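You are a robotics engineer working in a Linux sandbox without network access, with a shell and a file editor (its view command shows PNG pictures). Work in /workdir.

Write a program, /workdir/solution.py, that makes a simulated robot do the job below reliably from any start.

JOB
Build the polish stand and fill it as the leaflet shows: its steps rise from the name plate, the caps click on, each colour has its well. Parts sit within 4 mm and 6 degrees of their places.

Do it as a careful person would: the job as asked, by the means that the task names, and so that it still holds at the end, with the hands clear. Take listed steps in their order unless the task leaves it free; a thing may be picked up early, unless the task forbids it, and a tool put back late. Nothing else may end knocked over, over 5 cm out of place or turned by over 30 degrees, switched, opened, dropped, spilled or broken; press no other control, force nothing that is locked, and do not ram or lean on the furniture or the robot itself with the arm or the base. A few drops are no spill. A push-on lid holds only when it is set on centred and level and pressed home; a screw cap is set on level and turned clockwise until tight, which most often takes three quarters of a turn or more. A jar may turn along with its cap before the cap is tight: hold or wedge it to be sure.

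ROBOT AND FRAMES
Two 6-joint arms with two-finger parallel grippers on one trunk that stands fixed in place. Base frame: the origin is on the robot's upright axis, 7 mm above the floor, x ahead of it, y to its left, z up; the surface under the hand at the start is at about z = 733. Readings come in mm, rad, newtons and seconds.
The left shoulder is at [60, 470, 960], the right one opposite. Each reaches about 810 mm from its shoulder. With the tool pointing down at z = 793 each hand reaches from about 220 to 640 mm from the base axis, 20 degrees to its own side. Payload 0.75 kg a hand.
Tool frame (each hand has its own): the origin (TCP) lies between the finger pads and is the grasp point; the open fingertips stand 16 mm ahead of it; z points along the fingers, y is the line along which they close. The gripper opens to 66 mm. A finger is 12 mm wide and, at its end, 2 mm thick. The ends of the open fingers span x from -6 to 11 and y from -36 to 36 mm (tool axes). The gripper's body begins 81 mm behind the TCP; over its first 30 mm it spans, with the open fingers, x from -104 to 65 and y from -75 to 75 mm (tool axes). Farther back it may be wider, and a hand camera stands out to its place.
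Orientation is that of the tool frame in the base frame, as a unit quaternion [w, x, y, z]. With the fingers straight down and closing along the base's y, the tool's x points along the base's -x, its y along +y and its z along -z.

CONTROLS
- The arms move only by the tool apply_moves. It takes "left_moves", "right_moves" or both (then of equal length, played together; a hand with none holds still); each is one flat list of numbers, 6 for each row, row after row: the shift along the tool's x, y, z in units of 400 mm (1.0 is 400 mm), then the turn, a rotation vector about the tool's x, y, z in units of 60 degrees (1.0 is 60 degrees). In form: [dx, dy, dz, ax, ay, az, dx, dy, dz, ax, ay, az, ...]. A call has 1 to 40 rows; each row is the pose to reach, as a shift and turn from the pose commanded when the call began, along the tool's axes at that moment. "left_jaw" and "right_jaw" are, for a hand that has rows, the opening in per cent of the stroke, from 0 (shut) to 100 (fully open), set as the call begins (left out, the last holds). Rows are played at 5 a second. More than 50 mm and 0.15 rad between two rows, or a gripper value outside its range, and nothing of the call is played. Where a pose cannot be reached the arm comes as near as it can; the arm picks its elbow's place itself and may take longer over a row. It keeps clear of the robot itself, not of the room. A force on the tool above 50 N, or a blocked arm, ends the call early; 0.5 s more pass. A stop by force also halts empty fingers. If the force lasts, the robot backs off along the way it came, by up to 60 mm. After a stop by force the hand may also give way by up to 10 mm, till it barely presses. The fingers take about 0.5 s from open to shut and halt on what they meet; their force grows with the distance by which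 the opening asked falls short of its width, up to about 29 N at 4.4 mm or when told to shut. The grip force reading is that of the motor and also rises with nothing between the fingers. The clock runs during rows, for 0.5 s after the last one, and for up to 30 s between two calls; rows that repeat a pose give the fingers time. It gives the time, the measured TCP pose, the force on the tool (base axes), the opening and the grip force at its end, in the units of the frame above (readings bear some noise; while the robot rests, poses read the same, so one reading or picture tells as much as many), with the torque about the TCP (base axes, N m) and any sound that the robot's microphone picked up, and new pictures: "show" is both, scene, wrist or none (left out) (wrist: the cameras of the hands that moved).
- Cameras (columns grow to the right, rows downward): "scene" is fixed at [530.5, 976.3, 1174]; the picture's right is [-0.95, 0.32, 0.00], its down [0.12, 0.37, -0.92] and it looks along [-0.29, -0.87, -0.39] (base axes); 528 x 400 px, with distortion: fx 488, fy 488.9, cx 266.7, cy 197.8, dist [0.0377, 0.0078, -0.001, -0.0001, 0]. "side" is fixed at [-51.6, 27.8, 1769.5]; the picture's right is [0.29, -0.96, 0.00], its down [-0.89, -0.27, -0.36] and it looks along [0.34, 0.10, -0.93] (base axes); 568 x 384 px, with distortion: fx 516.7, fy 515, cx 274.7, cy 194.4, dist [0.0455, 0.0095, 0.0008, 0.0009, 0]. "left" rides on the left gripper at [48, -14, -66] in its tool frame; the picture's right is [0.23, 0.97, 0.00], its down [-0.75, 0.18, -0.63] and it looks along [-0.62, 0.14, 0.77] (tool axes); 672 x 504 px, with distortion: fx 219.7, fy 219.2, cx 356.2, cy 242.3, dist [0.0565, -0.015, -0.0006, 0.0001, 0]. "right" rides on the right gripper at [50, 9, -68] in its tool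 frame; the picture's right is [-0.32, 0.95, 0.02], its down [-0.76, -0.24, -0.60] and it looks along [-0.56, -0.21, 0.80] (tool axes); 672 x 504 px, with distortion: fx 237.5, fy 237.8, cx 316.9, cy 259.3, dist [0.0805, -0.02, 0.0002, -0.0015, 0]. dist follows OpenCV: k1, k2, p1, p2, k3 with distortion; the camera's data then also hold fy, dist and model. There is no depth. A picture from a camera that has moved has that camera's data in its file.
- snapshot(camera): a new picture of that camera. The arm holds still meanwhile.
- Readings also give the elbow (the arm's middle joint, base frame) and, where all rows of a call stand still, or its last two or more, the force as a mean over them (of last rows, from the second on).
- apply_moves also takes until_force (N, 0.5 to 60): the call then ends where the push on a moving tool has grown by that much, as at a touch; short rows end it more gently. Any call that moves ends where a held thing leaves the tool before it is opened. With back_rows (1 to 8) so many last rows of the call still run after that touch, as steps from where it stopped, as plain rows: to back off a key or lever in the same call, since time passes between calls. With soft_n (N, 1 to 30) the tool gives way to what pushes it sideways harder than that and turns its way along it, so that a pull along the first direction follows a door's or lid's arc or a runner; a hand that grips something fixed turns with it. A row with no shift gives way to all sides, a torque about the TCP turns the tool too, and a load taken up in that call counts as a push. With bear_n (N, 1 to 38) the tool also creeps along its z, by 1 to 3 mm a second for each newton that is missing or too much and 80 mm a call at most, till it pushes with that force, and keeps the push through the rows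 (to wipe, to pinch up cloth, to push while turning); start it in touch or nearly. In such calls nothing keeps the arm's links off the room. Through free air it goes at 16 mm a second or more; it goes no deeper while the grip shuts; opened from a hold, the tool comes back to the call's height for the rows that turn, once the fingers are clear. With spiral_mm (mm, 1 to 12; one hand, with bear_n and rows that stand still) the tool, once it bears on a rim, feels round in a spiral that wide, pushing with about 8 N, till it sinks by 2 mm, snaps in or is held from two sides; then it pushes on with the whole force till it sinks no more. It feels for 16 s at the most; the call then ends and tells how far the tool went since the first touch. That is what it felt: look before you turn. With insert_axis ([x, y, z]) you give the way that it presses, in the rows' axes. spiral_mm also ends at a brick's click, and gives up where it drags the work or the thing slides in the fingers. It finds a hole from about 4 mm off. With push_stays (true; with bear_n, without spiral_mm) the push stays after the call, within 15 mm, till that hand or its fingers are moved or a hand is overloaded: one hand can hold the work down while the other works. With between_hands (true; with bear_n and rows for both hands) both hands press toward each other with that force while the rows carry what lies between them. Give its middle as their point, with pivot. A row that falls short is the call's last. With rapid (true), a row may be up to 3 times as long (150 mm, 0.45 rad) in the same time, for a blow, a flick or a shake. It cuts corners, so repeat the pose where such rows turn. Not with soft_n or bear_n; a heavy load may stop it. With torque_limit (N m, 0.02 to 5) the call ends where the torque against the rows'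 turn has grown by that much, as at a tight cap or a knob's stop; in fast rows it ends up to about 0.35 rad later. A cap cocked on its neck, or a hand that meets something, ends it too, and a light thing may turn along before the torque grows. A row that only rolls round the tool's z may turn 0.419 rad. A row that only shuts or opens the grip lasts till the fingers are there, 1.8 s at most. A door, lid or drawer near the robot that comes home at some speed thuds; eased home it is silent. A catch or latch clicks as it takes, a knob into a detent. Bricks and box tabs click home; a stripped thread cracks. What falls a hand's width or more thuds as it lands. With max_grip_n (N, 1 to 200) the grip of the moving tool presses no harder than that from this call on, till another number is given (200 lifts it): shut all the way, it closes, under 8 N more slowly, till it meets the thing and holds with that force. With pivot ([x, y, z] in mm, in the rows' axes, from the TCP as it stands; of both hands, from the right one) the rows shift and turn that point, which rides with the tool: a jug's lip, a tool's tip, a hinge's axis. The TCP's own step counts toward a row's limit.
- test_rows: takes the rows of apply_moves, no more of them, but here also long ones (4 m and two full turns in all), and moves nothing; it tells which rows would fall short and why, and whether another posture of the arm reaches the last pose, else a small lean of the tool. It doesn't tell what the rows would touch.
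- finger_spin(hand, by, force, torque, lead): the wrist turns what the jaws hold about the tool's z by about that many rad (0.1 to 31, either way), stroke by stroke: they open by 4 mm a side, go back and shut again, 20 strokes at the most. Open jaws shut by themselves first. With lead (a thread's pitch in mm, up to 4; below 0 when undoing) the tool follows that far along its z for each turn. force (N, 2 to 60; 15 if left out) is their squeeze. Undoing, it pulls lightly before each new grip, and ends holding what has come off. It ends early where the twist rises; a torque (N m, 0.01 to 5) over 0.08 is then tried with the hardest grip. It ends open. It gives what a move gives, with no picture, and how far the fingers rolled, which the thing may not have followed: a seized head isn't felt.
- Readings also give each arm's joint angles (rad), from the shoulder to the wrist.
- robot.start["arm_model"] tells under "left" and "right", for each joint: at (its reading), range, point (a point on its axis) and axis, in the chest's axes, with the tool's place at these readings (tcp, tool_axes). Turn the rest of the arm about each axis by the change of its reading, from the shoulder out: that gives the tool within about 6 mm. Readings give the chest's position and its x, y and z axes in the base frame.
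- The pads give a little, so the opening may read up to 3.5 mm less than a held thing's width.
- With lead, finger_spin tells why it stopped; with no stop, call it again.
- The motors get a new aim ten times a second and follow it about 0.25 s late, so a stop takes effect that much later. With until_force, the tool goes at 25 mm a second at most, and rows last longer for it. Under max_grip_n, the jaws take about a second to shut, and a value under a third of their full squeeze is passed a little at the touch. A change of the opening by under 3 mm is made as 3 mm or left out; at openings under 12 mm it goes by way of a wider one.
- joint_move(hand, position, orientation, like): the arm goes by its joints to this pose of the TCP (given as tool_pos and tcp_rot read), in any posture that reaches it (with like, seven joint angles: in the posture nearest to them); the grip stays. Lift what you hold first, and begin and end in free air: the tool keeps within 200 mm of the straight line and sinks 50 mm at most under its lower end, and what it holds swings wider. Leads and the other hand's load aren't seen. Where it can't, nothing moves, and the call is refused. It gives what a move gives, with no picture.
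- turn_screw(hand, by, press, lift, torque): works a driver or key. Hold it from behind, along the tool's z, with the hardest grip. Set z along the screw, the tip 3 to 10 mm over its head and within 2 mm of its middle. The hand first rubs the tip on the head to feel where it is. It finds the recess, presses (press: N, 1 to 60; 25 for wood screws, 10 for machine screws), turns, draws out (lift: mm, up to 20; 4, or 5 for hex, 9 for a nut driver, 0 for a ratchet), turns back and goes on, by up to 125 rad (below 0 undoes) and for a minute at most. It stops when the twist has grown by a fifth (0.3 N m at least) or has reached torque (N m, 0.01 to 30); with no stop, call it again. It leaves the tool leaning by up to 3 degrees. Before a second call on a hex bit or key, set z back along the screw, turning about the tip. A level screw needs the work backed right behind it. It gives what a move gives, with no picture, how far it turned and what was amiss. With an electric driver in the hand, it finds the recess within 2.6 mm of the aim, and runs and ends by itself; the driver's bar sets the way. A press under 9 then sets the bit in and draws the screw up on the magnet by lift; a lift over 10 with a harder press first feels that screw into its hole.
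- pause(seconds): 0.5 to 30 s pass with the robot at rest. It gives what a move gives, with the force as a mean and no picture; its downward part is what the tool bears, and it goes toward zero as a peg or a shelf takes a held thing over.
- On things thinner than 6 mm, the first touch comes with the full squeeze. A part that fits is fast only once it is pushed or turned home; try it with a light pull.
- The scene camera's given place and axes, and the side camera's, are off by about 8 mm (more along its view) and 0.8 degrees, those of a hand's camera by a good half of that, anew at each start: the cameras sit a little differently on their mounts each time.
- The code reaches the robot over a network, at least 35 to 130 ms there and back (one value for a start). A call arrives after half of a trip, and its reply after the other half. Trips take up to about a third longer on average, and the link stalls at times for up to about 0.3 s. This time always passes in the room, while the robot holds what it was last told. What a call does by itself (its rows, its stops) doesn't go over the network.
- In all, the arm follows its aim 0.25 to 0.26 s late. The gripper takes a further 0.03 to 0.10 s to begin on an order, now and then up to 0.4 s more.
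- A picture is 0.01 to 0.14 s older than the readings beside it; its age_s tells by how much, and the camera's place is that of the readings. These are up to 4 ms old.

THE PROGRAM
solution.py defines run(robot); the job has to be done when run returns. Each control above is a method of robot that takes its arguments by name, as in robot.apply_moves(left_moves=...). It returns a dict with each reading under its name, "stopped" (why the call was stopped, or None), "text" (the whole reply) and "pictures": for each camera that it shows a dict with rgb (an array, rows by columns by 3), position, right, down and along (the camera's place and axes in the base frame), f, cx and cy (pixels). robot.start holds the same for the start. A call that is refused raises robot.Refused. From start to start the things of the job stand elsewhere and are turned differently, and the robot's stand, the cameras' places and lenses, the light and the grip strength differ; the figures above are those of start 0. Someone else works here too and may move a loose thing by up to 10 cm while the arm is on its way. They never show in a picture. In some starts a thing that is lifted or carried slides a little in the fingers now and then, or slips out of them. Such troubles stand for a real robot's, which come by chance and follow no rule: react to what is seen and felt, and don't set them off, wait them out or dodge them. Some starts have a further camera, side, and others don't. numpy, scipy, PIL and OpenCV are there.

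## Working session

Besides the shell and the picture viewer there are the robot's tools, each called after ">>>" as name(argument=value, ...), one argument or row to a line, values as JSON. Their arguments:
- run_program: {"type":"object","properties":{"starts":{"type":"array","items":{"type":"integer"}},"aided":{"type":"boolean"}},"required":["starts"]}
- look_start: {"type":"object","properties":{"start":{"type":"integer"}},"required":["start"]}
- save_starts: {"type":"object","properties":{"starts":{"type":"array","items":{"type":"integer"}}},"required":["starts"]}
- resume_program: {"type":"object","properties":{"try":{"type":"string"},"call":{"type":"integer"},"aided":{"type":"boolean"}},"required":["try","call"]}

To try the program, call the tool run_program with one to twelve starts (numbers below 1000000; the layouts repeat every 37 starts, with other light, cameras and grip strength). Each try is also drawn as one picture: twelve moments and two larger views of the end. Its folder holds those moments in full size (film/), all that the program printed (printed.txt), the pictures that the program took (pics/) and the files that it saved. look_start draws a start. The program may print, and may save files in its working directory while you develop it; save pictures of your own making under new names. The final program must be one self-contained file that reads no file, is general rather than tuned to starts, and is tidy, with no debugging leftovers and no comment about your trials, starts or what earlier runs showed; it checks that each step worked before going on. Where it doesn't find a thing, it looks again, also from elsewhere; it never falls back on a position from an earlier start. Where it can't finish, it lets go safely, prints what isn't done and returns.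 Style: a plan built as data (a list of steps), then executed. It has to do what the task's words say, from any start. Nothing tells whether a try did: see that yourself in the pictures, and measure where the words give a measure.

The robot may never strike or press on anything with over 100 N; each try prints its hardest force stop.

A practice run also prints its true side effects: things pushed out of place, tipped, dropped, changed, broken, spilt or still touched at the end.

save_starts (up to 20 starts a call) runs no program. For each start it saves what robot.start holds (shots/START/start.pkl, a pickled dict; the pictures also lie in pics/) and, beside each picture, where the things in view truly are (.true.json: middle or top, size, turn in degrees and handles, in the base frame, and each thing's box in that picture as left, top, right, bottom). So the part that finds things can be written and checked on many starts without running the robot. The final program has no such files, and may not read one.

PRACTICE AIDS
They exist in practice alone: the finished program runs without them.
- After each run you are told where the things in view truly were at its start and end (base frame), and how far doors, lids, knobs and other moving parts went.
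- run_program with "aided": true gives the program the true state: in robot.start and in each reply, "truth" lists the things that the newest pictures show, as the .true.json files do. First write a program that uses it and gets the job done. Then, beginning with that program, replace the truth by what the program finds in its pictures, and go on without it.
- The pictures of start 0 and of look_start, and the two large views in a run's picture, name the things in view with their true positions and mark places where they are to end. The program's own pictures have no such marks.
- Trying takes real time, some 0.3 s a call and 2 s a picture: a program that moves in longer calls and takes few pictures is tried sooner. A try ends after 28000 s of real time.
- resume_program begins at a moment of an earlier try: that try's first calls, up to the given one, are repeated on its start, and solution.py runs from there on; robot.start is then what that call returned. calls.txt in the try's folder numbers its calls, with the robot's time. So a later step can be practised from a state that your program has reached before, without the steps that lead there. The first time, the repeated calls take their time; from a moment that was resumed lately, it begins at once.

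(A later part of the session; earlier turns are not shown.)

```bash
cd /workdir && sed -n 1860,2220p solution.py
```

```text
            if arm.opening < arm.bite - 1.5:
                raise Trouble(f"the {part.kind.name} has slid in the fingers")
            arm.line(over(entry + 8), pace=6, look=True)
            pose = self.sight(arm, seat) @ frame(X * along_slot * (part.kind is SIDE)) @ spin
            if part.kind is SHELF:
                arm.line(over(entry + 4), pace=3)
            arm.line(over(entry + 2), pace=3)
            if centred():
                arm.line(over(inside), pace=0.4, stir=stir)
            if way_left() < inside + 3 and centred() and (part.kind is CAP or sunk()):
                break
            arm.line(raised(arm.tool, entry + 16 - way_left()), pace=6)
        else:
            raise Trouble(f"the {part.kind.name} does not go in")
        seen = self.release(arm, pose)
        scene.track_stand([arm.view])
        if not (seen and part.sits_at(scene.pose_of(seat), 4, 0.09)):
            raise Trouble(f"the {part.kind.name} does not sit right")

    def has_clicked(self, seat):
        """A snap means that the cap nearest to the hand went home, a pop that it came off."""
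        for arm in self.arms:
            for sound, place in arm.sounds:
                nearest = min(CAP_SEATS, key=lambda other: norm(origin(self.scene.pose_of(other)) - place))
                if "snap" in sound:
                    self.clicked.add(nearest)
                elif "pop" in sound:
                    self.clicked.discard(nearest)
            arm.sounds = []
        return seat in self.clicked

    def point_at(self, part, point):
        """Bring shut fingertips over a point on top of a part; gives the arm and the pose in which they touch it."""
        stances = combinations([np.degrees(heading(point - arm.linkage.shoulder)) for arm in self.arms],
                               (0, 10, 20, 30, 40), range(0, 360, 30))
        turns = pointing((0, 0, 0), *stances.T)
        corners = carry(turns, FINGERTIPS + combinations((-6, 6), (-2, 2), [0]))
        low = np.exp(-2 * (corners[..., 2:] - corners[..., 2:].min(1, keepdims=True)))
        tools = frame(point - (corners * low).sum(1) / low.sum(1)) @ turns
        self.spot = part.middle
        choice = easiest(self.arms, tools, 0, self.scene.obstacles(part),
                         4 * awkward(stances[:, 1]) + 4 * turns[:, 2, 1] ** 2 + doubt(tools, self.misses))
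        if not choice:
            raise Trouble(f"the {part.kind.name} is out of reach")
        self.travel(choice[0], raised(choice[1], 22), opening=0, look=True)
        return choice

    def press_home(self, seat):
        """Press a cap with the shut fingertips, harder and harder, till it snaps."""
        if self.has_clicked(seat):
            return
        cap = self.scene.seated[seat]
        top = Z * (CAP.height + 2) * cap.scale
        point = origin(self.scene.pose_of(seat)) + top
        arm, tool = self.point_at(cap, point)
        tool = frame(origin(self.sight(arm, seat)) + top - point) @ tool
        for _ in range(3):
            arm.line(raised(tool, 10), pace=6)
            arm.line(raised(tool, 1), pace=3)
            if norm(between(tool, arm.tool)[:2]) < 1.3:
                break
        aim, touch = tool, carry(arm.tool, FINGERTIPS)
        self.misses.append(tool)
        for force in PRESSES:
            drift = carry(arm.tool, FINGERTIPS) - touch
            if self.has_clicked(seat) or drift[2] < -9:
                break
            aim = frame(drift * [-0.5, -0.5, 0]) @ aim
            arm.push(aim, force)
        arm.ease()
        arm.line(raised(arm.tool, 20), pace=5)
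        if not self.has_clicked(seat):
            raise Trouble("the cap did not click")

    def carry_out(self, route, seat=None):
        """Follow a route till the part is let go; tells whether that was at its end."""
        hop, part = route.hops[0], route.part
        self.take(part, hop)
        if route.handover:
            self.travel(hop.arm, hop.end @ inverse(hop.arm.held), look=True)
            self.refit_load(hop.arm)
            error, hop = part.pose @ inverse(hop.end), route.hops[1]
            self.take(part, hop._replace(start=error @ hop.start))
        last = hop is route.hops[-1]
        if last and seat:
            self.insert(hop.arm, seat, hop.end)
        else:
            self.set_down(hop.arm, hop.end)
        return last

    def free_hands(self):
        """Put down whatever is held, at a free place near by."""
        for arm in self.arms:
            part = arm.load
            if part:
                arm.stay(2)
                if arm.opening < 1.2:
                    arm.load, self.spot = None, origin(arm.tool) * [1, 1, 0] + Z * self.scene.base.middle[2]
                    self.scene.parts.remove(part)
                    continue
                poses, costs = map(np.array, zip(*self.scene.rests(part), (arm.refuge, 9)))
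                tools = (poses[:, None] @ part.kind.spins[::3]).reshape(-1, 4, 4) @ inverse(arm.held)
                costs = np.repeat(costs, len(tools) // len(poses)) + norm(between(arm.tool, tools)[:, 3:5], axis=1)
                near = np.argsort(costs + strain(arm, tools))[:60]
                choice = easiest([arm], tools[near], arm.grip.opening(part.scale), self.scene.obstacles(part),
                                 costs[near])
                self.set_down(arm, (choice[1] if choice else tools[near[0]]) @ arm.held)


# ---------------------------------------------------------------- the steps of the job

# Where the left hand looks round from (x, y, z, yaw, tilt, spin); the right one mirrors it.
SURVEY = [(370, 470, 940, 90, 45, 0), (480, 390, 950, -80, -10, 155), (460, 540, 940, -20, 40, 150),
          (260, 200, 970, -90, 25, -100), (420, 150, 960, -130, 40, -115), (270, -80, 950, -95, 10, -90),
          (360, 140, 940, -105, -25, -45), (220, 380, 950, 50, 40, 130), (240, 420, 990, 10, 40, 100),
          (470, -20, 1010, -50, 40, 130), (470, -50, 930, -10, 45, -180), (480, 170, 960, 15, 35, -145),
          (480, 320, 950, 20, 25, -150), (480, 400, 1010, -45, 20, 110), (470, 460, 950, 75, -35, -175),
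          (360, 620, 1010, 25, 40, 95), (440, 620, 940, 25, -25, 65), (260, 620, 1010, 120, 5, 135)]


class Worker(Hands):
    """Does the steps. Each one checks its own result and raises Trouble where that is amiss."""

    def __init__(self, robot):
        super().__init__(robot)
        self.calibration = Calibration(self.arms)
        self.random = np.random.default_rng(0)
        self.views, self.chart, self.done, self.rounds = [], None, set(), 0

    def survey_poses(self, arm):
        """The poses to look round from; from the second round on they are varied."""
        change = self.random.uniform((-30, -40, 0, -15, -8, -20), (0, 40, 20, 15, 8, 20), (len(SURVEY), 6))
        rows = (SURVEY + change * (self.rounds > 0)) * ([1, arm.outward] * 3)
        return pointing(rows[:, :3], *rows.T[3:])

    def get_bearings(self):
        """Look round, calibrate the arms by what they see, and find the base and the leaflet."""
        for arm in self.arms:
            arm.regain()
            arm.line(raised(arm.tool, arm.park[2, 3] - arm.tool[2, 3]))
            arm.sweep(arm.park)
        for arm in self.arms:
            for pose in self.survey_poses(arm):
                arm.sweep(pose, look=True)
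                self.views.append(arm.view)
                self.calibration.add(arm.view)
            arm.sweep(arm.park)
            arm.white = white_of(self.views[-len(SURVEY):])
        self.rounds += 1
        if self.calibration.solve([0.08, 0.04, 0.02, 0.01, 0.005, 0.003, 0.002, 0.002, 0.002]) < 200:
            raise Trouble("the pictures have too little in common")
        base = find_base(self.views)
        if not base:
            raise Trouble("the base is not to be seen")
        mat = Part(MAT, base.pose @ turn("z", np.pi * (base.pose[0, 0] < 0)), base.scale)
        leaflet = find_leaflet(self.calibration, mat.lowest)
        if not leaflet:
            raise Trouble("the leaflet is not to be seen")
        self.scene = Scene(with_plate_found(base.at(mat.pose), self.views), mat, leaflet)
        self.scene.fixtures += find_parts(BASIN, 1, self.views, mat, [base])
        self.calibration = None

    def still_holds(self, step):
        if step.action is Worker.press_home and not self.has_clicked(step.seat):
            return False
        return not step.seat or step.seat in self.scene.seated

    def take_stock(self):
        """Look where the hands last were, and all round if parts are still missing then."""
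        self.free_hands()
        views = self.views or self.look_about(np.r_[self.spot[:2], min(self.spot[2], self.scene.base.lowest + 70)])
        self.views, self.spot = [], self.scene.base.point(70 * Z)
        self.scene.update(views)
        if any(self.scene.missing(seat.kind) for seat in SEATS):
            views += [view for arm in self.arms for pose in self.survey_poses(arm)
                      for view in self.look_from(pose @ turn("z", np.radians([0, -25, 25])), [arm])]
            self.scene.update(views)
        for cap in self.scene.loose(CAP):
            if cap.up[2] < 0.9 and len(nearest_views(views, cap.middle, within=230)) < 4:
                self.scene.check_stance(cap, views + self.look_about(cap.middle))
        self.scene.seated = {seat: part for seat, part in self.scene.seated.items() if part in self.suited(seat)}
        self.done = {step for step in self.done if self.still_holds(step)}

    def route_aside(self, part, coming, ignoring=()):
        """The route to a place where the part stands upright and will be easy to take."""
        rests, goals = self.scene.rests(part, coming), []
        for pose, cost in rests:
            if pose[2, 2] > 0.9:
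                reach = min(norm((origin(pose) - arm.linkage.shoulder)[:2]) for arm in self.arms)
                goals.append((pose, cost + max(reach - 540, 0) / 60))
        return self.route(part, goals, rests, coming, ignoring)

    def put_aside(self, part, coming):
        """Tells whether the part could be moved."""
        for _ in range(4):
            route = self.route_aside(part, coming)
            if not route.hops or self.carry_out(route):
                return bool(route.hops)
        raise Trouble(f"the {part.kind.name} cannot be set upright")

    def make_room(self, route):
        """Put aside one loose part that is in the way of a route's first or last grip; tells whether there was one."""
        scene, part = self.scene, route.part
        for hop, pose in [(hop, hop.start) for hop in route.hops[:1]] + [(hop, hop.end) for hop in route.hops[-1:]]:
            hand = carry(pose @ hop.grip.pose(part.scale, pose is hop.start),
                         hand_points(hop.grip.opening(part.scale), hop.arm.mount))
            gaps = {other: other.distance(hand).min() for other in scene.loose(*GRIPS) if other is not part}
            zone = Part(ZONE, frame(np.r_[hand[:, :2].mean(0), scene.mat.pose[2, 3]]))
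            for other in sorted(gaps, key=gaps.get):
                if gaps[other] < 8 and self.put_aside(other, scene.still_to_come() + [zone]):
                    return True
        return False

    def misplaced(self, part, coming):
        """Whether a part is a fallen bottle, or lies where the coming parts would touch it or cut it off."""
        now, later = (plan_route(part, [(part.levelled(), 0)], [], self.arms,
                                 self.scene.obstacles(*self.scene.parts) + more).cost for more in ([], coming))
        return (part.kind is BOTTLE and part.up[2] < 0.9 or later >= max(now + 1, 4)
                or clearance(part.point(part.kind.box), coming).min() < 12)

    def lay_out(self):
        """Stand fallen bottles up and clear the room that the stand will need."""
        coming = self.scene.still_to_come()
        waiting = [part for part in self.scene.loose(BOTTLE, CAP, SHELF) if self.misplaced(part, coming)]
        waiting.sort(key=lambda part: self.route_aside(part, coming).cost)
        for part in waiting:
            for _ in range(4):
                if self.put_aside(part, coming):
                    break
                if not self.make_room(self.route_aside(part, coming, self.scene.loose(*GRIPS))):
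                    break

    def read_chart(self):
        """Read each well's colour off the leaflet's view from above."""
        leaflet = self.scene.leaflet
        chart = leaflet.pose @ frame(np.r_[CHART, 0])
        facing = np.degrees(heading(-leaflet.up))
        views = [view for aside in (-25, 0, 25) for view in self.look_from(np.concatenate(
            [pointing(origin(chart), facing + aside, tilt, np.arange(0, 360, 45)) @ frame(-distance * Z)
             for tilt in (35, 50) for distance in (110, 160)]))]
        found = fit(leaflet, views, (3, 3, 0.5, 0, 0, 0.01), axes=chart, others=self.scene.parts)
        self.chart = chart_tints(views, found, self.scene.parts)
        if found.support < 0.3 or np.isnan(self.chart[:, 0]).sum() > 1:
            raise Trouble("the chart cannot be read")

    def suited(self, seat):
        """The known parts that a seat may take: for a well, only the bottle of its colour."""
        parts = self.scene.all(seat.kind)
        if seat.kind is not BOTTLE or not parts:
            return parts
        number = match_tints(self.chart, np.array([bottle.tint for bottle in parts])).get(seat.well)
        return [] if number is None else [parts[number]]

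    def route_to_seat(self, parts, pose, ignoring=()):
        routes = [self.route(part, [(pose, 0)], self.scene.rests(part), ignoring=ignoring) for part in parts]
        return min(routes, key=lambda route: route.cost)

    def pull_out(self, shelf):
        """Drag a shelf away from a fixture that leaves the hand no room; tells whether there was one."""
        body, shifts = shelf.point(SHELF.box), circle(25)
        if abs(shelf.up[2]) < 0.9 or clearance(body, self.scene.fixtures).min() > 25:
            return False
        shift = shifts[clearance(body + shifts[:, None], self.scene.fixtures, 50).min(1).argmax()]
        arm, tool = self.point_at(shelf, shelf.middle + Z * SHELF.height / 2)
        arm.line(tool, pace=3)
        arm.follow(arm.path(raised(tool, -5), frame(shift) @ raised(tool, -5)), pace=2)
        arm.line(raised(arm.tool, 30), pace=8)
        shelf.pose = frame(shift) @ shelf.pose
        self.take_stock()
        return True

    def install(self, seat):
        """Bring a part into a seat, carry by carry, till it is seen to sit there."""
        scene = self.scene
        for _ in range(8):
            parts, pose = [part for part in self.suited(seat) if part in scene.loose(seat.kind)], scene.pose_of(seat)
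            if not parts:
                raise Trouble("it is not to be found")
            for part in parts:
                if part.sits_at(pose, 4, 0.09):
                    scene.seated[seat] = part
                    return scene.move_stand(scene.base.pose)
            body = parts[0].at(pose).point(seat.kind.box)
            in_way = [other for other in scene.loose(*GRIPS) if other.distance(body).min() < 2]
            parts = [part for part in parts if part in in_way] or parts
            if any(self.put_aside(other, scene.still_to_come()) for other in in_way if other not in parts):
                continue
            route = self.route_to_seat(parts, pose)
            if route.cost >= DEAR:
                unhindered = self.route_to_seat(parts, pose, scene.loose(*GRIPS))
                if unhindered.cost < route.cost - 2.5 and self.make_room(unhindered):
                    continue
            if route.hops:
                self.carry_out(route, seat)
            elif not (seat.kind is SHELF and self.pull_out(route.part)):
                self.spot = route.part.middle
                scene.parts.remove(route.part)
                break
        raise Trouble("there is no way to get it there")

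    def inspect(self):
        """Look the finished stand over; what is amiss counts as not done."""
        self.spot = self.scene.base.point(70 * Z)
        self.take_stock()
        if not all(map(self.still_holds, PLAN)):
            raise Trouble("not all is in its place")

    def withdraw(self):
        """Put down what is held and bring both hands clear."""
        if self.scene:
            self.free_hands()
            for arm in self.arms:
                if not arm.parked:
                    self.travel(arm, arm.park, opening=STROKE)


Step = namedtuple("Step", "name action seat", defaults=[None])
STOCK = Step("find the parts", Worker.take_stock)
WITHDRAW = Step("take the hands away", Worker.withdraw)
PLAN = [
    Step("find the base and the leaflet", Worker.get_bearings),
    STOCK,
    Step("lay the parts out", Worker.lay_out),
    Step("read the chart", Worker.read_chart),
    *[Step(f"fit the {seat.name}", Worker.install, seat) for seat in SIDE_SEATS + SHELF_SEATS],
    *[Step(f"{verb} the {seat.name}", action, seat) for seat in CAP_SEATS
      for verb, action in (("put on", Worker.install), ("click on", Worker.press_home))],
    *[Step(f"put in the {seat.name}", Worker.install, seat) for seat in BOTTLE_SEATS],
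    Step("look the stand over", Worker.inspect),
]
MOST_TRIES = 9


def attempt(robot, worker, step):
    """Tells whether a step worked. It also fails where its pictures leave too little to compute with."""
    arguments = [step.seat] if step.seat else []
    try:
        step.action(worker, *arguments)
        return True
    except (Trouble, robot.Refused, ValueError, LookupError, cv2.error) as trouble:
        print(f"{step.name}: {trouble}")
        return False


def run(robot):
    """Always do the plan's first step that is not done; after a failure, see first how things stand."""
    worker, tries = Worker(robot), Counter()
    while steps := [step for step in PLAN if step not in worker.done]:
        step = steps[0]
        tries[step] += 1
        if tries[step] > MOST_TRIES:
            break
        if attempt(robot, worker, step):
            worker.done.add(step)
            tries.pop(STOCK, None)
        else:
            worker.done.discard(STOCK)
    if not any(attempt(robot, worker, WITHDRAW) for _ in range(MOST_TRIES)):
        steps.append(WITHDRAW)
    for step in steps:
        print("not done:", step.name)
```

```bash
cd /workdir && awk 'length>120' solution.py | wc -l; grep -n "print(\|open(\|truth\|#dev" solution.py; python -m pyflakes solution.py 2>&1 | head; cp solution.py /tmp/final_036.py; md5sum solution.py
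```

```text
0
2200:        print(f"{step.name}: {trouble}")
2220:        print("not done:", step.name)
python3.13: No module named pyflakes
d68a688d59a376c2923803e035907b5f  solution.py
```

>>> run_program(
  starts=[1000,1001,1002,1003,1004,1005,1006,1007,1008,1009,1010,1011],
)

```text
start 1000: the program ran to its end; ended at 1209 s after 513 calls; force stops 0; side effects: none; picture: runs/036_start1000/film.png
truly, at the start (base frame, mm): stepped side middle [482.0, 308.0, 806.0], turned 97.0 degrees; stepped side middle [491.0, 244.0, 806.0], turned 94.0 degrees; bamboo shelf middle [315.0, 409.0, 758.0], turned -6.0 degrees; gel polish bottle middle [507.0, -53.0, 785.0], turned 149.0 degrees; gel polish bottle middle [440.0, -235.0, 776.0], turned -25.0 degrees; gel polish bottle middle [603.0, 105.0, 785.0], turned 132.0 degrees; bamboo shelf middle [343.0, 119.0, 758.0], turned 102.0 degrees; gel polish bottle middle [462.0, -83.0, 785.0], turned 66.0 degrees; gel polish bottle middle [580.0, -277.0, 755.0], turned 4.0 degrees; gel polish bottle middle [621.0, -24.0, 785.0], turned -86.0 degrees; bamboo shelf middle [395.0, -114.0, 758.0], turned 95.0 degrees; gel polish bottle middle [612.0, -86.0, 785.0], turned -117.0 degrees; gel polish bottle middle [506.0, -235.0, 776.0], turned -26.0 degrees; gel polish bottle middle [437.0, -31.0, 785.0], turned 124.0 degrees; peg cap middle [495.0, 353.0, 758.0], turned 66.0 degrees; peg cap middle [522.0, 494.0, 748.0], turned -71.0 degrees
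truly, at the end (base frame, mm): stepped side middle [468.0, 186.0, 809.0], turned -82.0 degrees; stepped side middle [489.0, 35.0, 809.0], turned -82.0 degrees; bamboo shelf middle [435.0, 105.0, 791.0], turned 97.0 degrees; gel polish bottle middle [430.0, 146.0, 821.0], turned -176.0 degrees; gel polish bottle middle [435.0, 106.0, 821.0], turned 50.0 degrees; gel polish bottle middle [440.0, 63.0, 821.0], turned 11.0 degrees; bamboo shelf middle [478.0, 110.0, 819.0], turned -82.0 degrees; gel polish bottle middle [473.0, 152.0, 850.0], turned 102.0 degrees; gel polish bottle middle [478.0, 110.0, 850.0], turned -134.0 degrees; gel polish bottle middle [483.0, 67.0, 850.0], turned -91.0 degrees; bamboo shelf middle [522.0, 117.0, 848.0], turned 98.0 degrees; gel polish bottle middle [517.0, 159.0, 879.0], turned -79.0 degrees; gel polish bottle middle [521.0, 118.0, 879.0], turned -141.0 degrees; gel polish bottle middle [528.0, 76.0, 879.0], turned 102.0 degrees; peg cap middle [489.0, 35.0, 833.0], turned 126.0 degrees; peg cap middle [445.0, 29.0, 804.0], turned -140.0 degrees
put in the middle bottle of the middle shelf: the bottle does not go in

start 1001: the program ran to its end; ended at 1198 s after 539 calls; force stops 4, the hardest at 50 N; side effects: none; picture: runs/036_start1001/film.png
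truly, at the start (base frame, mm): stepped side middle [506.0, 138.0, 805.0], turned 85.0 degrees; stepped side middle [502.0, 91.0, 805.0], turned 85.0 degrees; bamboo shelf middle [417.0, 265.0, 756.0], turned 172.0 degrees; gel polish bottle middle [582.0, -157.0, 783.0], turned 144.0 degrees; gel polish bottle middle [393.0, -184.0, 783.0], turned -95.0 degrees; gel polish bottle middle [404.0, -324.0, 783.0], turned -50.0 degrees; bamboo shelf middle [371.0, -51.0, 756.0], turned 83.0 degrees; gel polish bottle middle [287.0, -429.0, 753.0], turned -175.0 degrees; gel polish bottle middle [517.0, -263.0, 783.0], turned -116.0 degrees; gel polish bottle middle [409.0, -236.0, 783.0], turned -86.0 degrees; bamboo shelf middle [333.0, -253.0, 756.0], turned -94.0 degrees; gel polish bottle middle [506.0, -186.0, 783.0], turned -159.0 degrees; gel polish bottle middle [570.0, -198.0, 783.0], turned -4.0 degrees; gel polish bottle middle [443.0, -401.0, 774.0], turned -28.0 degrees; peg cap middle [393.0, 208.0, 755.0], turned -174.0 degrees; peg cap middle [589.0, -35.0, 755.0], turned -30.0 degrees
truly, at the end (base frame, mm): stepped side middle [492.0, 29.0, 808.0], turned -95.0 degrees; stepped side middle [478.0, -128.0, 808.0], turned -95.0 degrees; bamboo shelf middle [529.0, -54.0, 848.0], turned -95.0 degrees; gel polish bottle middle [443.0, -3.0, 821.0], turned 77.0 degrees; gel polish bottle middle [439.0, -46.0, 821.0], turned -88.0 degrees; gel polish bottle middle [435.0, -89.0, 821.0], turned -162.0 degrees; bamboo shelf middle [484.0, -50.0, 819.0], turned 85.0 degrees; gel polish bottle middle [488.0, -7.0, 850.0], turned -114.0 degrees; gel polish bottle middle [485.0, -49.0, 850.0], turned 152.0 degrees; gel polish bottle middle [481.0, -93.0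, 850.0], turned -34.0 degrees; bamboo shelf middle [439.0, -46.0, 789.0], turned 85.0 degrees; gel polish bottle middle [533.0, -11.0, 879.0], turned 145.0 degrees; gel polish bottle middle [529.0, -55.0, 879.0], turned 5.0 degrees; gel polish bottle middle [524.0, -98.0, 879.0], turned -109.0 degrees; peg cap middle [492.0, 29.0, 832.0], turned -25.0 degrees; peg cap middle [433.0, -124.0, 803.0], turned 60.0 degrees
click on the left cap of the middle shelf: the left arm stopped in row 4 (left hand): the force on the tool passed its limit at 50 N (the readings are from after the stop); the commanded pose is now the measured one
click on the left cap of the middle shelf: the right arm stopped in row 4 (right hand): the force on the tool passed its limit at 50 N (the readings are from after the stop); the commanded pose is now the measured one
click on the left cap of the middle shelf: the left arm stopped in row 4 (left hand): the force on the tool passed its limit at 50 N (the readings are from after the stop); the commanded pose is now the measured one
click on the left cap of the top shelf: the left arm stopped in row 3 (left hand): the force on the tool passed its limit at 50 N (the readings are from after the stop); the commanded pose is now the measured one

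start 1002: the program ran to its end; ended at 989 s after 406 calls; force stops 0; side effects: none; picture: runs/036_start1002/film.png
truly, at the start (base frame, mm): stepped side middle [418.0, 223.0, 810.0], turned 91.0 degrees; stepped side middle [419.0, 177.0, 810.0], turned 91.0 degrees; bamboo shelf middle [298.0, 239.0, 762.0], turned 84.0 degrees; gel polish bottle middle [455.0, -178.0, 789.0], turned 124.0 degrees; gel polish bottle middle [460.0, -138.0, 789.0], turned -150.0 degrees; gel polish bottle middle [547.0, -102.0, 779.0], turned 126.0 degrees; bamboo shelf middle [295.0, 36.0, 762.0], turned 91.0 degrees; gel polish bottle middle [339.0, -303.0, 779.0], turned -111.0 degrees; gel polish bottle middle [384.0, -91.0, 789.0], turned 132.0 degrees; gel polish bottle middle [508.0, 112.0, 789.0], turned -165.0 degrees; bamboo shelf middle [296.0, -177.0, 762.0], turned 91.0 degrees; gel polish bottle middle [411.0, -247.0, 789.0], turned -41.0 degrees; gel polish bottle middle [446.0, -305.0, 779.0], turned 11.0 degrees; gel polish bottle middle [347.0, -192.0, 789.0], turned 71.0 degrees; peg cap middle [529.0, 347.0, 752.0], turned -106.0 degrees; peg cap middle [393.0, 424.0, 752.0], turned 12.0 degrees
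truly, at the end (base frame, mm): stepped side middle [415.0, 117.0, 813.0], turned -88.0 degrees; stepped side middle [421.0, -36.0, 813.0], turned -88.0 degrees; bamboo shelf middle [417.0, 41.0, 823.0], turned -88.0 degrees; gel polish bottle middle [372.0, 81.0, 825.0], turned 108.0 degrees; gel polish bottle middle [373.0, 38.0, 825.0], turned 169.0 degrees; gel polish bottle middle [374.0, -4.0, 825.0], turned 65.0 degrees; bamboo shelf middle [373.0, 38.0, 795.0], turned -88.0 degrees; gel polish bottle middle [416.0, 82.0, 854.0], turned 13.0 degrees; gel polish bottle middle [417.0, 40.0, 854.0], turned 14.0 degrees; gel polish bottle middle [419.0, -1.0, 854.0], turned -29.0 degrees; bamboo shelf middle [461.0, 42.0, 852.0], turned -88.0 degrees; gel polish bottle middle [460.0, 84.0, 883.0], turned -66.0 degrees; gel polish bottle middle [462.0, 42.0, 883.0], turned 93.0 degrees; gel polish bottle middle [464.0, 0.0, 883.0], turned -105.0 degrees; peg cap middle [459.0, 119.0, 865.0], turned -117.0 degrees; peg cap middle [465.0, -34.0, 865.0], turned -173.0 degrees

start 1003: the program ran to its end; ended at 1195 s after 529 calls; force stops 0; side effects: none; picture: runs/036_start1003/film.png
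truly, at the start (base frame, mm): stepped side middle [459.0, 106.0, 805.0], turned 96.0 degrees; stepped side middle [464.0, 60.0, 805.0], turned 96.0 degrees; bamboo shelf middle [297.0, 171.0, 757.0], turned -60.0 degrees; gel polish bottle middle [507.0, -299.0, 784.0], turned -170.0 degrees; gel polish bottle middle [526.0, -448.0, 774.0], turned 25.0 degrees; gel polish bottle middle [625.0, -138.0, 753.0], turned 91.0 degrees; bamboo shelf middle [332.0, -55.0, 757.0], turned 94.0 degrees; gel polish bottle middle [435.0, -269.0, 784.0], turned -172.0 degrees; gel polish bottle middle [481.0, -246.0, 784.0], turned 39.0 degrees; gel polish bottle middle [564.0, -330.0, 784.0], turned -58.0 degrees; bamboo shelf middle [380.0, -301.0, 757.0], turned 106.0 degrees; gel polish bottle middle [626.0, -408.0, 774.0], turned -101.0 degrees; gel polish bottle middle [646.0, -215.0, 766.0], turned -118.0 degrees; gel polish bottle middle [556.0, -244.0, 784.0], turned 134.0 degrees; peg cap middle [338.0, 187.0, 756.0], turned 145.0 degrees; peg cap middle [499.0, 293.0, 747.0], turned -175.0 degrees
truly, at the end (base frame, mm): stepped side middle [483.0, -156.0, 808.0], turned -85.0 degrees; stepped side middle [469.0, -2.0, 808.0], turned -85.0 degrees; bamboo shelf middle [519.0, -75.0, 847.0], turned -85.0 degrees; gel polish bottle middle [427.0, -41.0, 820.0], turned 29.0 degrees; gel polish bottle middle [432.0, -83.0, 820.0], turned -154.0 degrees; gel polish bottle middle [436.0, -126.0, 820.0], turned -92.0 degrees; bamboo shelf middle [431.0, -83.0, 790.0], turned 95.0 degrees; gel polish bottle middle [471.0, -38.0, 849.0], turned -146.0 degrees; gel polish bottle middle [475.0, -80.0, 849.0], turned -120.0 degrees; gel polish bottle middle [479.0,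 -122.0, 849.0], turned -44.0 degrees; bamboo shelf middle [475.0, -79.0, 818.0], turned 95.0 degrees; gel polish bottle middle [515.0, -34.0, 878.0], turned -49.0 degrees; gel polish bottle middle [519.0, -75.0, 878.0], turned -24.0 degrees; gel polish bottle middle [523.0, -117.0, 878.0], turned 158.0 degrees; peg cap middle [439.0, -160.0, 803.0], turned 66.0 degrees; peg cap middle [483.0, -156.0, 832.0], turned -178.0 degrees

start 1004: the program ran to its end; ended at 1259 s after 535 calls; force stops 0; side effects: none; picture: runs/036_start1004/film.png
truly, at the start (base frame, mm): stepped side middle [411.0, 416.0, 807.0], turned 93.0 degrees; stepped side middle [413.0, 372.0, 807.0], turned 93.0 degrees; bamboo shelf middle [617.0, 409.0, 826.0], turned -4.0 degrees; gel polish bottle middle [595.0, 156.0, 758.0], turned 78.0 degrees; gel polish bottle middle [366.0, -134.0, 778.0], turned 120.0 degrees; gel polish bottle middle [373.0, 19.0, 787.0], turned 124.0 degrees; bamboo shelf middle [296.0, 216.0, 761.0], turned 94.0 degrees; gel polish bottle middle [417.0, -134.0, 778.0], turned -89.0 degrees; gel polish bottle middle [471.0, 3.0, 787.0], turned 139.0 degrees; gel polish bottle middle [450.0, 88.0, 787.0], turned -67.0 degrees; bamboo shelf middle [317.0, 22.0, 761.0], turned 101.0 degrees; gel polish bottle middle [350.0, 101.0, 787.0], turned -101.0 degrees; gel polish bottle middle [310.0, -107.0, 778.0], turned 114.0 degrees; gel polish bottle middle [549.0, 32.0, 778.0], turned 126.0 degrees; peg cap middle [257.0, 538.0, 761.0], turned 35.0 degrees; peg cap middle [353.0, 632.0, 752.0], turned -146.0 degrees
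truly, at the end (base frame, mm): stepped side middle [416.0, 313.0, 810.0], turned -87.0 degrees; stepped side middle [423.0, 165.0, 810.0], turned -87.0 degrees; bamboo shelf middle [462.0, 242.0, 848.0], turned 93.0 degrees; gel polish bottle middle [375.0, 278.0, 822.0], turned -4.0 degrees; gel polish bottle middle [377.0, 238.0, 822.0], turned -163.0 degrees; gel polish bottle middle [378.0, 197.0, 822.0], turned 144.0 degrees; bamboo shelf middle [376.0, 238.0, 793.0], turned 93.0 degrees; gel polish bottle middle [417.0, 280.0, 850.0], turned 2.0 degrees; gel polish bottle middle [420.0, 240.0, 850.0], turned -169.0 degrees; gel polish bottle middle [422.0, 200.0, 850.0], turned -50.0 degrees; bamboo shelf middle [419.0, 240.0, 821.0], turned 93.0 degrees; gel polish bottle middle [460.0, 282.0, 878.0], turned -70.0 degrees; gel polish bottle middle [463.0, 242.0, 878.0], turned 168.0 degrees; gel polish bottle middle [464.0, 202.0, 878.0], turned 164.0 degrees; peg cap middle [416.0, 313.0, 833.0], turned 111.0 degrees; peg cap middle [373.0, 311.0, 806.0], turned 9.0 degrees
fit the left side: the side does not go in
put on the left cap of the middle shelf: the cap does not go in
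find the parts: the cap did not stay where it was put
put on the left cap of the middle shelf: the cap is not where it was

start 1005: the program ran to its end; ended at 952 s after 403 calls; force stops 0; side effects: none; picture: runs/036_start1005/film.png
truly, at the start (base frame, mm): stepped side middle [422.0, 342.0, 794.0], turned 89.0 degrees; stepped side middle [421.0, 298.0, 794.0], turned 89.0 degrees; bamboo shelf middle [271.0, 408.0, 748.0], turned 135.0 degrees; gel polish bottle middle [344.0, 25.0, 774.0], turned 178.0 degrees; gel polish bottle middle [364.0, -199.0, 764.0], turned -23.0 degrees; gel polish bottle middle [349.0, -29.0, 774.0], turned 109.0 degrees; bamboo shelf middle [295.0, 154.0, 748.0], turned 84.0 degrees; gel polish bottle middle [477.0, -143.0, 774.0], turned 44.0 degrees; gel polish bottle middle [434.0, -89.0, 774.0], turned 31.0 degrees; gel polish bottle middle [391.0, -30.0, 774.0], turned 73.0 degrees; bamboo shelf middle [288.0, -57.0, 748.0], turned 87.0 degrees; gel polish bottle middle [534.0, -14.0, 764.0], turned 25.0 degrees; gel polish bottle middle [426.0, 2.0, 774.0], turned -45.0 degrees; gel polish bottle middle [476.0, -72.0, 774.0], turned 101.0 degrees; peg cap middle [338.0, 441.0, 747.0], turned 106.0 degrees; peg cap middle [520.0, 512.0, 738.0], turned 44.0 degrees
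truly, at the end (base frame, mm): stepped side middle [419.0, 239.0, 797.0], turned -91.0 degrees; stepped side middle [417.0, 91.0, 797.0], turned -91.0 degrees; bamboo shelf middle [417.0, 165.0, 807.0], turned -91.0 degrees; gel polish bottle middle [376.0, 206.0, 809.0], turned -77.0 degrees; gel polish bottle middle [375.0, 166.0, 809.0], turned 91.0 degrees; gel polish bottle middle [374.0, 125.0, 809.0], turned 167.0 degrees; bamboo shelf middle [375.0, 166.0, 779.0], turned 89.0 degrees; gel polish bottle middle [418.0, 206.0, 837.0], turned 103.0 degrees; gel polish bottle middle [417.0, 166.0, 837.0], turned 164.0 degrees; gel polish bottle middle [416.0, 125.0, 837.0], turned 85.0 degrees; bamboo shelf middle [460.0, 165.0, 835.0], turned 89.0 degrees; gel polish bottle middle [461.0, 206.0, 865.0], turned -62.0 degrees; gel polish bottle middle [460.0, 165.0, 865.0], turned -134.0 degrees; gel polish bottle middle [460.0, 124.0, 865.0], turned 57.0 degrees; peg cap middle [459.0, 90.0, 848.0], turned -12.0 degrees; peg cap middle [376.0, 240.0, 792.0], turned -81.0 degrees

start 1006: the program ran to its end; ended at 1411 s after 594 calls; force stops 0; side effects: none; picture: runs/036_start1006/film.png
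truly, at the start (base frame, mm): stepped side middle [557.0, 314.0, 807.0], turned 84.0 degrees; stepped side middle [552.0, 267.0, 807.0], turned 84.0 degrees; bamboo shelf middle [425.0, 359.0, 757.0], turned 84.0 degrees; gel polish bottle middle [626.0, 18.0, 785.0], turned 6.0 degrees; gel polish bottle middle [471.0, -269.0, 755.0], turned 175.0 degrees; gel polish bottle middle [571.0, -83.0, 785.0], turned -49.0 degrees; bamboo shelf middle [405.0, 154.0, 757.0], turned 80.0 degrees; gel polish bottle middle [594.0, -201.0, 785.0], turned -134.0 degrees; gel polish bottle middle [546.0, -29.0, 785.0], turned 89.0 degrees; gel polish bottle middle [456.0, -43.0, 785.0], turned 72.0 degrees; bamboo shelf middle [378.0, -63.0, 757.0], turned 83.0 degrees; gel polish bottle middle [677.0, 94.0, 762.0], turned -51.0 degrees; gel polish bottle middle [459.0, -95.0, 785.0], turned -160.0 degrees; gel polish bottle middle [510.0, -67.0, 785.0], turned 172.0 degrees; peg cap middle [497.0, 437.0, 757.0], turned 161.0 degrees; peg cap middle [444.0, 522.0, 747.0], turned 175.0 degrees
truly, at the end (base frame, mm): stepped side middle [525.0, 49.0, 810.0], turned -97.0 degrees; stepped side middle [543.0, 207.0, 810.0], turned -97.0 degrees; bamboo shelf middle [489.0, 134.0, 791.0], turned 84.0 degrees; gel polish bottle middle [493.0, 178.0, 823.0], turned 57.0 degrees; gel polish bottle middle [488.0, 135.0, 823.0], turned -130.0 degrees; gel polish bottle middle [485.0, 91.0, 823.0], turned -5.0 degrees; bamboo shelf middle [534.0, 128.0, 821.0], turned 84.0 degrees; gel polish bottle middle [538.0, 172.0, 852.0], turned -73.0 degrees; gel polish bottle middle [534.0, 128.0, 852.0], turned 107.0 degrees; gel polish bottle middle [529.0, 84.0, 852.0], turned 107.0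 degrees; bamboo shelf middle [579.0, 123.0, 850.0], turned 83.0 degrees; gel polish bottle middle [583.0, 167.0, 882.0], turned 3.0 degrees; gel polish bottle middle [578.0, 123.0, 882.0], turned -110.0 degrees; gel polish bottle middle [574.0, 80.0, 882.0], turned -158.0 degrees; peg cap middle [480.0, 55.0, 805.0], turned 34.0 degrees; peg cap middle [525.0, 49.0, 834.0], turned -60.0 degrees
lay the parts out: the left arm stopped in row 6 (left hand): the held thing left the tool; the commanded pose is now the measured one
fit the right side: the side does not go in
put on the left cap of the top shelf: the cap is not where it was

start 1007: the program ran to its end; ended at 1137 s after 461 calls; force stops 0; side effects: none; picture: runs/036_start1007/film.png
truly, at the start (base frame, mm): stepped side middle [500.0, 161.0, 798.0], turned 96.0 degrees; stepped side middle [505.0, 114.0, 798.0], turned 96.0 degrees; bamboo shelf middle [317.0, 273.0, 749.0], turned 177.0 degrees; gel polish bottle middle [397.0, -343.0, 777.0], turned -96.0 degrees; gel polish bottle middle [417.0, -268.0, 777.0], turned 81.0 degrees; gel polish bottle middle [611.0, 23.0, 777.0], turned 160.0 degrees; bamboo shelf middle [380.0, 59.0, 749.0], turned 99.0 degrees; gel polish bottle middle [547.0, -337.0, 777.0], turned -178.0 degrees; gel polish bottle middle [457.0, -382.0, 767.0], turned 3.0 degrees; gel polish bottle middle [497.0, -249.0, 777.0], turned -102.0 degrees; bamboo shelf middle [630.0, -120.0, 749.0], turned 82.0 degrees; gel polish bottle middle [417.0, -201.0, 777.0], turned -180.0 degrees; gel polish bottle middle [375.0, -152.0, 777.0], turned 125.0 degrees; gel polish bottle middle [561.0, -240.0, 777.0], turned -75.0 degrees; peg cap middle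 [509.0, 363.0, 739.0], turned 133.0 degrees; peg cap middle [424.0, 341.0, 739.0], turned -43.0 degrees
truly, at the end (base frame, mm): stepped side middle [505.0, 53.0, 801.0], turned -84.0 degrees; stepped side middle [523.0, -101.0, 801.0], turned -84.0 degrees; bamboo shelf middle [514.0, -24.0, 812.0], turned 97.0 degrees; gel polish bottle middle [465.0, 14.0, 814.0], turned -29.0 degrees; gel polish bottle middle [470.0, -29.0, 814.0], turned 4.0 degrees; gel polish bottle middle [475.0, -72.0, 814.0], turned 126.0 degrees; bamboo shelf middle [469.0, -29.0, 782.0], turned 97.0 degrees; gel polish bottle middle [509.0, 18.0, 843.0], turned -67.0 degrees; gel polish bottle middle [515.0, -24.0, 843.0], turned -40.0 degrees; gel polish bottle middle [519.0, -67.0, 843.0], turned -36.0 degrees; bamboo shelf middle [558.0, -19.0, 841.0], turned 97.0 degrees; gel polish bottle middle [553.0, 24.0, 872.0], turned -79.0 degrees; gel polish bottle middle [559.0, -18.0, 872.0], turned -152.0 degrees; gel polish bottle middle [563.0, -61.0, 872.0], turned 11.0 degrees; peg cap middle [523.0, -101.0, 825.0], turned 64.0 degrees; peg cap middle [505.0, 53.0, 825.0], turned -158.0 degrees
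fit the bottom shelf: the right arm stopped in row 5 (right hand): the held thing left the tool; the commanded pose is now the measured one
fit the bottom shelf: the shelf does not sit right

start 1008: the program ran to its end; ended at 1013 s after 430 calls; force stops 0; side effects: none; picture: runs/036_start1008/film.png
truly, at the start (base frame, mm): stepped side middle [464.0, 231.0, 795.0], turned 92.0 degrees; stepped side middle [466.0, 185.0, 795.0], turned 92.0 degrees; bamboo shelf middle [342.0, 245.0, 747.0], turned 85.0 degrees; gel polish bottle middle [390.0, -186.0, 774.0], turned 140.0 degrees; gel polish bottle middle [371.0, -301.0, 765.0], turned -154.0 degrees; gel polish bottle middle [533.0, -136.0, 774.0], turned -31.0 degrees; bamboo shelf middle [338.0, 26.0, 747.0], turned 95.0 degrees; gel polish bottle middle [448.0, -86.0, 774.0], turned 134.0 degrees; gel polish bottle middle [458.0, -167.0, 774.0], turned 149.0 degrees; gel polish bottle middle [553.0, -72.0, 774.0], turned 149.0 degrees; bamboo shelf middle [318.0, -171.0, 747.0], turned -99.0 degrees; gel polish bottle middle [552.0, -238.0, 774.0], turned 91.0 degrees; gel polish bottle middle [478.0, -358.0, 745.0], turned -167.0 degrees; gel polish bottle middle [407.0, -133.0, 774.0], turned 165.0 degrees; peg cap middle [564.0, 175.0, 747.0], turned 169.0 degrees; peg cap middle [446.0, 314.0, 747.0], turned 110.0 degrees
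truly, at the end (base frame, mm): stepped side middle [465.0, -24.0, 798.0], turned -89.0 degrees; stepped side middle [462.0, 130.0, 798.0], turned -89.0 degrees; bamboo shelf middle [419.0, 52.0, 780.0], turned -89.0 degrees; gel polish bottle middle [419.0, 96.0, 811.0], turned 108.0 degrees; gel polish bottle middle [419.0, 53.0, 811.0], turned 125.0 degrees; gel polish bottle middle [421.0, 11.0, 811.0], turned -15.0 degrees; bamboo shelf middle [464.0, 53.0, 809.0], turned 91.0 degrees; gel polish bottle middle [464.0, 94.0, 840.0], turned 175.0 degrees; gel polish bottle middle [464.0, 53.0, 840.0], turned 70.0 degrees; gel polish bottle middle [465.0, 11.0, 840.0], turned 163.0 degrees; bamboo shelf middle [508.0, 54.0, 838.0], turned -89.0 degrees; gel polish bottle middle [506.0, 95.0, 869.0], turned 77.0 degrees; gel polish bottle middle [508.0, 54.0, 869.0], turned -19.0 degrees; gel polish bottle middle [509.0, 12.0, 869.0], turned 122.0 degrees; peg cap middle [506.0, 131.0, 851.0], turned -104.0 degrees; peg cap middle [421.0, -25.0, 794.0], turned -98.0 degrees
fit the right side: the side does not sit right

start 1009: the program ran to its end; ended at 1198 s after 514 calls; force stops 0; side effects: none; picture: runs/036_start1009/film.png
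truly, at the start (base frame, mm): stepped side middle [516.0, 189.0, 804.0], turned 85.0 degrees; stepped side middle [511.0, 145.0, 804.0], turned 85.0 degrees; bamboo shelf middle [389.0, 334.0, 758.0], turned 105.0 degrees; gel polish bottle middle [637.0, -62.0, 755.0], turned 87.0 degrees; gel polish bottle middle [502.0, -340.0, 775.0], turned -129.0 degrees; gel polish bottle middle [424.0, -131.0, 784.0], turned -139.0 degrees; bamboo shelf middle [374.0, 33.0, 758.0], turned 92.0 degrees; gel polish bottle middle [500.0, -164.0, 784.0], turned 128.0 degrees; gel polish bottle middle [425.0, -324.0, 775.0], turned -34.0 degrees; gel polish bottle middle [465.0, -205.0, 784.0], turned 86.0 degrees; bamboo shelf middle [370.0, -176.0, 758.0], turned 84.0 degrees; gel polish bottle middle [648.0, 99.0, 755.0], turned -92.0 degrees; gel polish bottle middle [554.0, -337.0, 775.0], turned 30.0 degrees; gel polish bottle middle [632.0, -197.0, 763.0], turned 89.0 degrees; peg cap middle [621.0, 380.0, 748.0], turned -109.0 degrees; peg cap middle [583.0, 309.0, 757.0], turned 82.0 degrees
truly, at the end (base frame, mm): stepped side middle [490.0, -65.0, 807.0], turned -95.0 degrees; stepped side middle [504.0, 84.0, 807.0], turned -95.0 degrees; bamboo shelf middle [454.0, 14.0, 790.0], turned -95.0 degrees; gel polish bottle middle [458.0, 55.0, 820.0], turned 121.0 degrees; gel polish bottle middle [454.0, 13.0, 820.0], turned -57.0 degrees; gel polish bottle middle [450.0, -28.0, 820.0], turned -35.0 degrees; bamboo shelf middle [540.0, 6.0, 846.0], turned 85.0 degrees; gel polish bottle middle [501.0, 51.0, 848.0], turned -151.0 degrees; gel polish bottle middle [496.0, 9.0, 848.0], turned 59.0 degrees; gel polish bottle middle [492.0, -32.0, 848.0], turned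 92.0 degrees; bamboo shelf middle [497.0, 9.0, 818.0], turned 85.0 degrees; gel polish bottle middle [544.0, 48.0, 876.0], turned 16.0 degrees; gel polish bottle middle [540.0, 7.0, 876.0], turned 116.0 degrees; gel polish bottle middle [536.0, -34.0, 876.0], turned -77.0 degrees; peg cap middle [547.0, 80.0, 859.0], turned -159.0 degrees; peg cap middle [504.0, 84.0, 831.0], turned 74.0 degrees
fit the left side: the left arm was held up
put on the right cap of the top shelf: the cap is not where it was

start 1010: the program ran to its end; ended at 1325 s after 536 calls; force stops 0; side effects: none; picture: runs/036_start1010/film.png
truly, at the start (base frame, mm): stepped side middle [450.0, 276.0, 798.0], turned 89.0 degrees; stepped side middle [449.0, 231.0, 798.0], turned 89.0 degrees; bamboo shelf middle [333.0, 300.0, 751.0], turned 80.0 degrees; gel polish bottle middle [518.0, -189.0, 777.0], turned 30.0 degrees; gel polish bottle middle [320.0, -242.0, 768.0], turned 119.0 degrees; gel polish bottle middle [592.0, 50.0, 747.0], turned 81.0 degrees; bamboo shelf middle [331.0, 89.0, 751.0], turned 88.0 degrees; gel polish bottle middle [566.0, 172.0, 768.0], turned -151.0 degrees; gel polish bottle middle [445.0, -125.0, 777.0], turned 172.0 degrees; gel polish bottle middle [511.0, -54.0, 777.0], turned -49.0 degrees; bamboo shelf middle [319.0, -118.0, 751.0], turned 88.0 degrees; gel polish bottle middle [367.0, -94.0, 777.0], turned -165.0 degrees; gel polish bottle middle [396.0, -37.0, 777.0], turned -51.0 degrees; gel polish bottle middle [382.0, -273.0, 768.0], turned 54.0 degrees; peg cap middle [351.0, 426.0, 741.0], turned 20.0 degrees; peg cap middle [306.0, 465.0, 741.0], turned 143.0 degrees
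truly, at the end (base frame, mm): stepped side middle [448.0, 170.0, 801.0], turned -91.0 degrees; stepped side middle [446.0, 18.0, 801.0], turned -91.0 degrees; bamboo shelf middle [446.0, 93.0, 811.0], turned -91.0 degrees; gel polish bottle middle [403.0, 137.0, 813.0], turned -12.0 degrees; gel polish bottle middle [403.0, 95.0, 813.0], turned 20.0 degrees; gel polish bottle middle [402.0, 54.0, 813.0], turned 18.0 degrees; bamboo shelf middle [403.0, 95.0, 783.0], turned -91.0 degrees; gel polish bottle middle [447.0, 136.0, 842.0], turned -142.0 degrees; gel polish bottle middle [447.0, 94.0, 842.0], turned -102.0 degrees; gel polish bottle middle [446.0, 53.0, 842.0], turned -9.0 degrees; bamboo shelf middle [490.0, 93.0, 840.0], turned 89.0 degrees; gel polish bottle middle [490.0, 136.0, 870.0], turned -169.0 degrees; gel polish bottle middle [490.0, 94.0, 870.0], turned 1.0 degrees; gel polish bottle middle [490.0, 52.0, 870.0], turned 112.0 degrees; peg cap middle [492.0, 169.0, 853.0], turned 109.0 degrees; peg cap middle [489.0, 18.0, 853.0], turned -130.0 degrees
lay the parts out: the bottle is not where it was
lay the parts out: the bottle is not where it was
lay the parts out: the bottle did not stay where it was put
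fit the bottom shelf: the shelf does not sit right

start 1011: the program ran to its end; ended at 1316 s after 567 calls; force stops 0; side effects: none; picture: runs/036_start1011/film.png
truly, at the start (base frame, mm): stepped side middle [519.0, 285.0, 813.0], turned 92.0 degrees; stepped side middle [517.0, 215.0, 814.0], turned 85.0 degrees; bamboo shelf middle [385.0, 348.0, 766.0], turned 76.0 degrees; gel polish bottle middle [544.0, -64.0, 793.0], turned -34.0 degrees; gel polish bottle middle [402.0, -253.0, 783.0], turned -15.0 degrees; gel polish bottle middle [503.0, -74.0, 793.0], turned 103.0 degrees; bamboo shelf middle [377.0, 101.0, 766.0], turned 88.0 degrees; gel polish bottle middle [653.0, 49.0, 763.0], turned 87.0 degrees; gel polish bottle middle [541.0, -188.0, 793.0], turned -75.0 degrees; gel polish bottle middle [553.0, -135.0, 793.0], turned -163.0 degrees; bamboo shelf middle [362.0, -127.0, 766.0], turned 91.0 degrees; gel polish bottle middle [586.0, -322.0, 763.0], turned 169.0 degrees; gel polish bottle middle [657.0, -112.0, 763.0], turned 71.0 degrees; gel polish bottle middle [497.0, -118.0, 793.0], turned 123.0 degrees; peg cap middle [462.0, 388.0, 766.0], turned -18.0 degrees; peg cap middle [545.0, 377.0, 766.0], turned -3.0 degrees
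truly, at the end (base frame, mm): stepped side middle [496.0, 2.0, 816.0], turned -93.0 degrees; stepped side middle [505.0, 155.0, 816.0], turned -93.0 degrees; bamboo shelf middle [457.0, 81.0, 799.0], turned -93.0 degrees; gel polish bottle middle [460.0, 123.0, 829.0], turned -90.0 degrees; gel polish bottle middle [458.0, 82.0, 829.0], turned 133.0 degrees; gel polish bottle middle [455.0, 40.0, 829.0], turned 87.0 degrees; bamboo shelf middle [500.0, 78.0, 827.0], turned 87.0 degrees; gel polish bottle middle [502.0, 121.0, 858.0], turned -57.0 degrees; gel polish bottle middle [500.0, 78.0, 858.0], turned -125.0 degrees; gel polish bottle middle [498.0, 37.0, 858.0], turned 176.0 degrees; bamboo shelf middle [544.0, 76.0, 856.0], turned 87.0 degrees; gel polish bottle middle [547.0, 118.0, 886.0], turned 157.0 degrees; gel polish bottle middle [545.0, 77.0, 886.0], turned 115.0 degrees; gel polish bottle middle [542.0, 35.0, 886.0], turned -158.0 degrees; peg cap middle [540.0, 0.0, 869.0], turned -128.0 degrees; peg cap middle [461.0, 157.0, 812.0], turned -76.0 degrees
fit the bottom shelf: the left arm stopped in row 6 (left hand): the held thing left the tool; the commanded pose is now the measured one
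fit the middle shelf: the shelf is not where it was
put in the left bottle of the bottom shelf: the bottle does not go in
```

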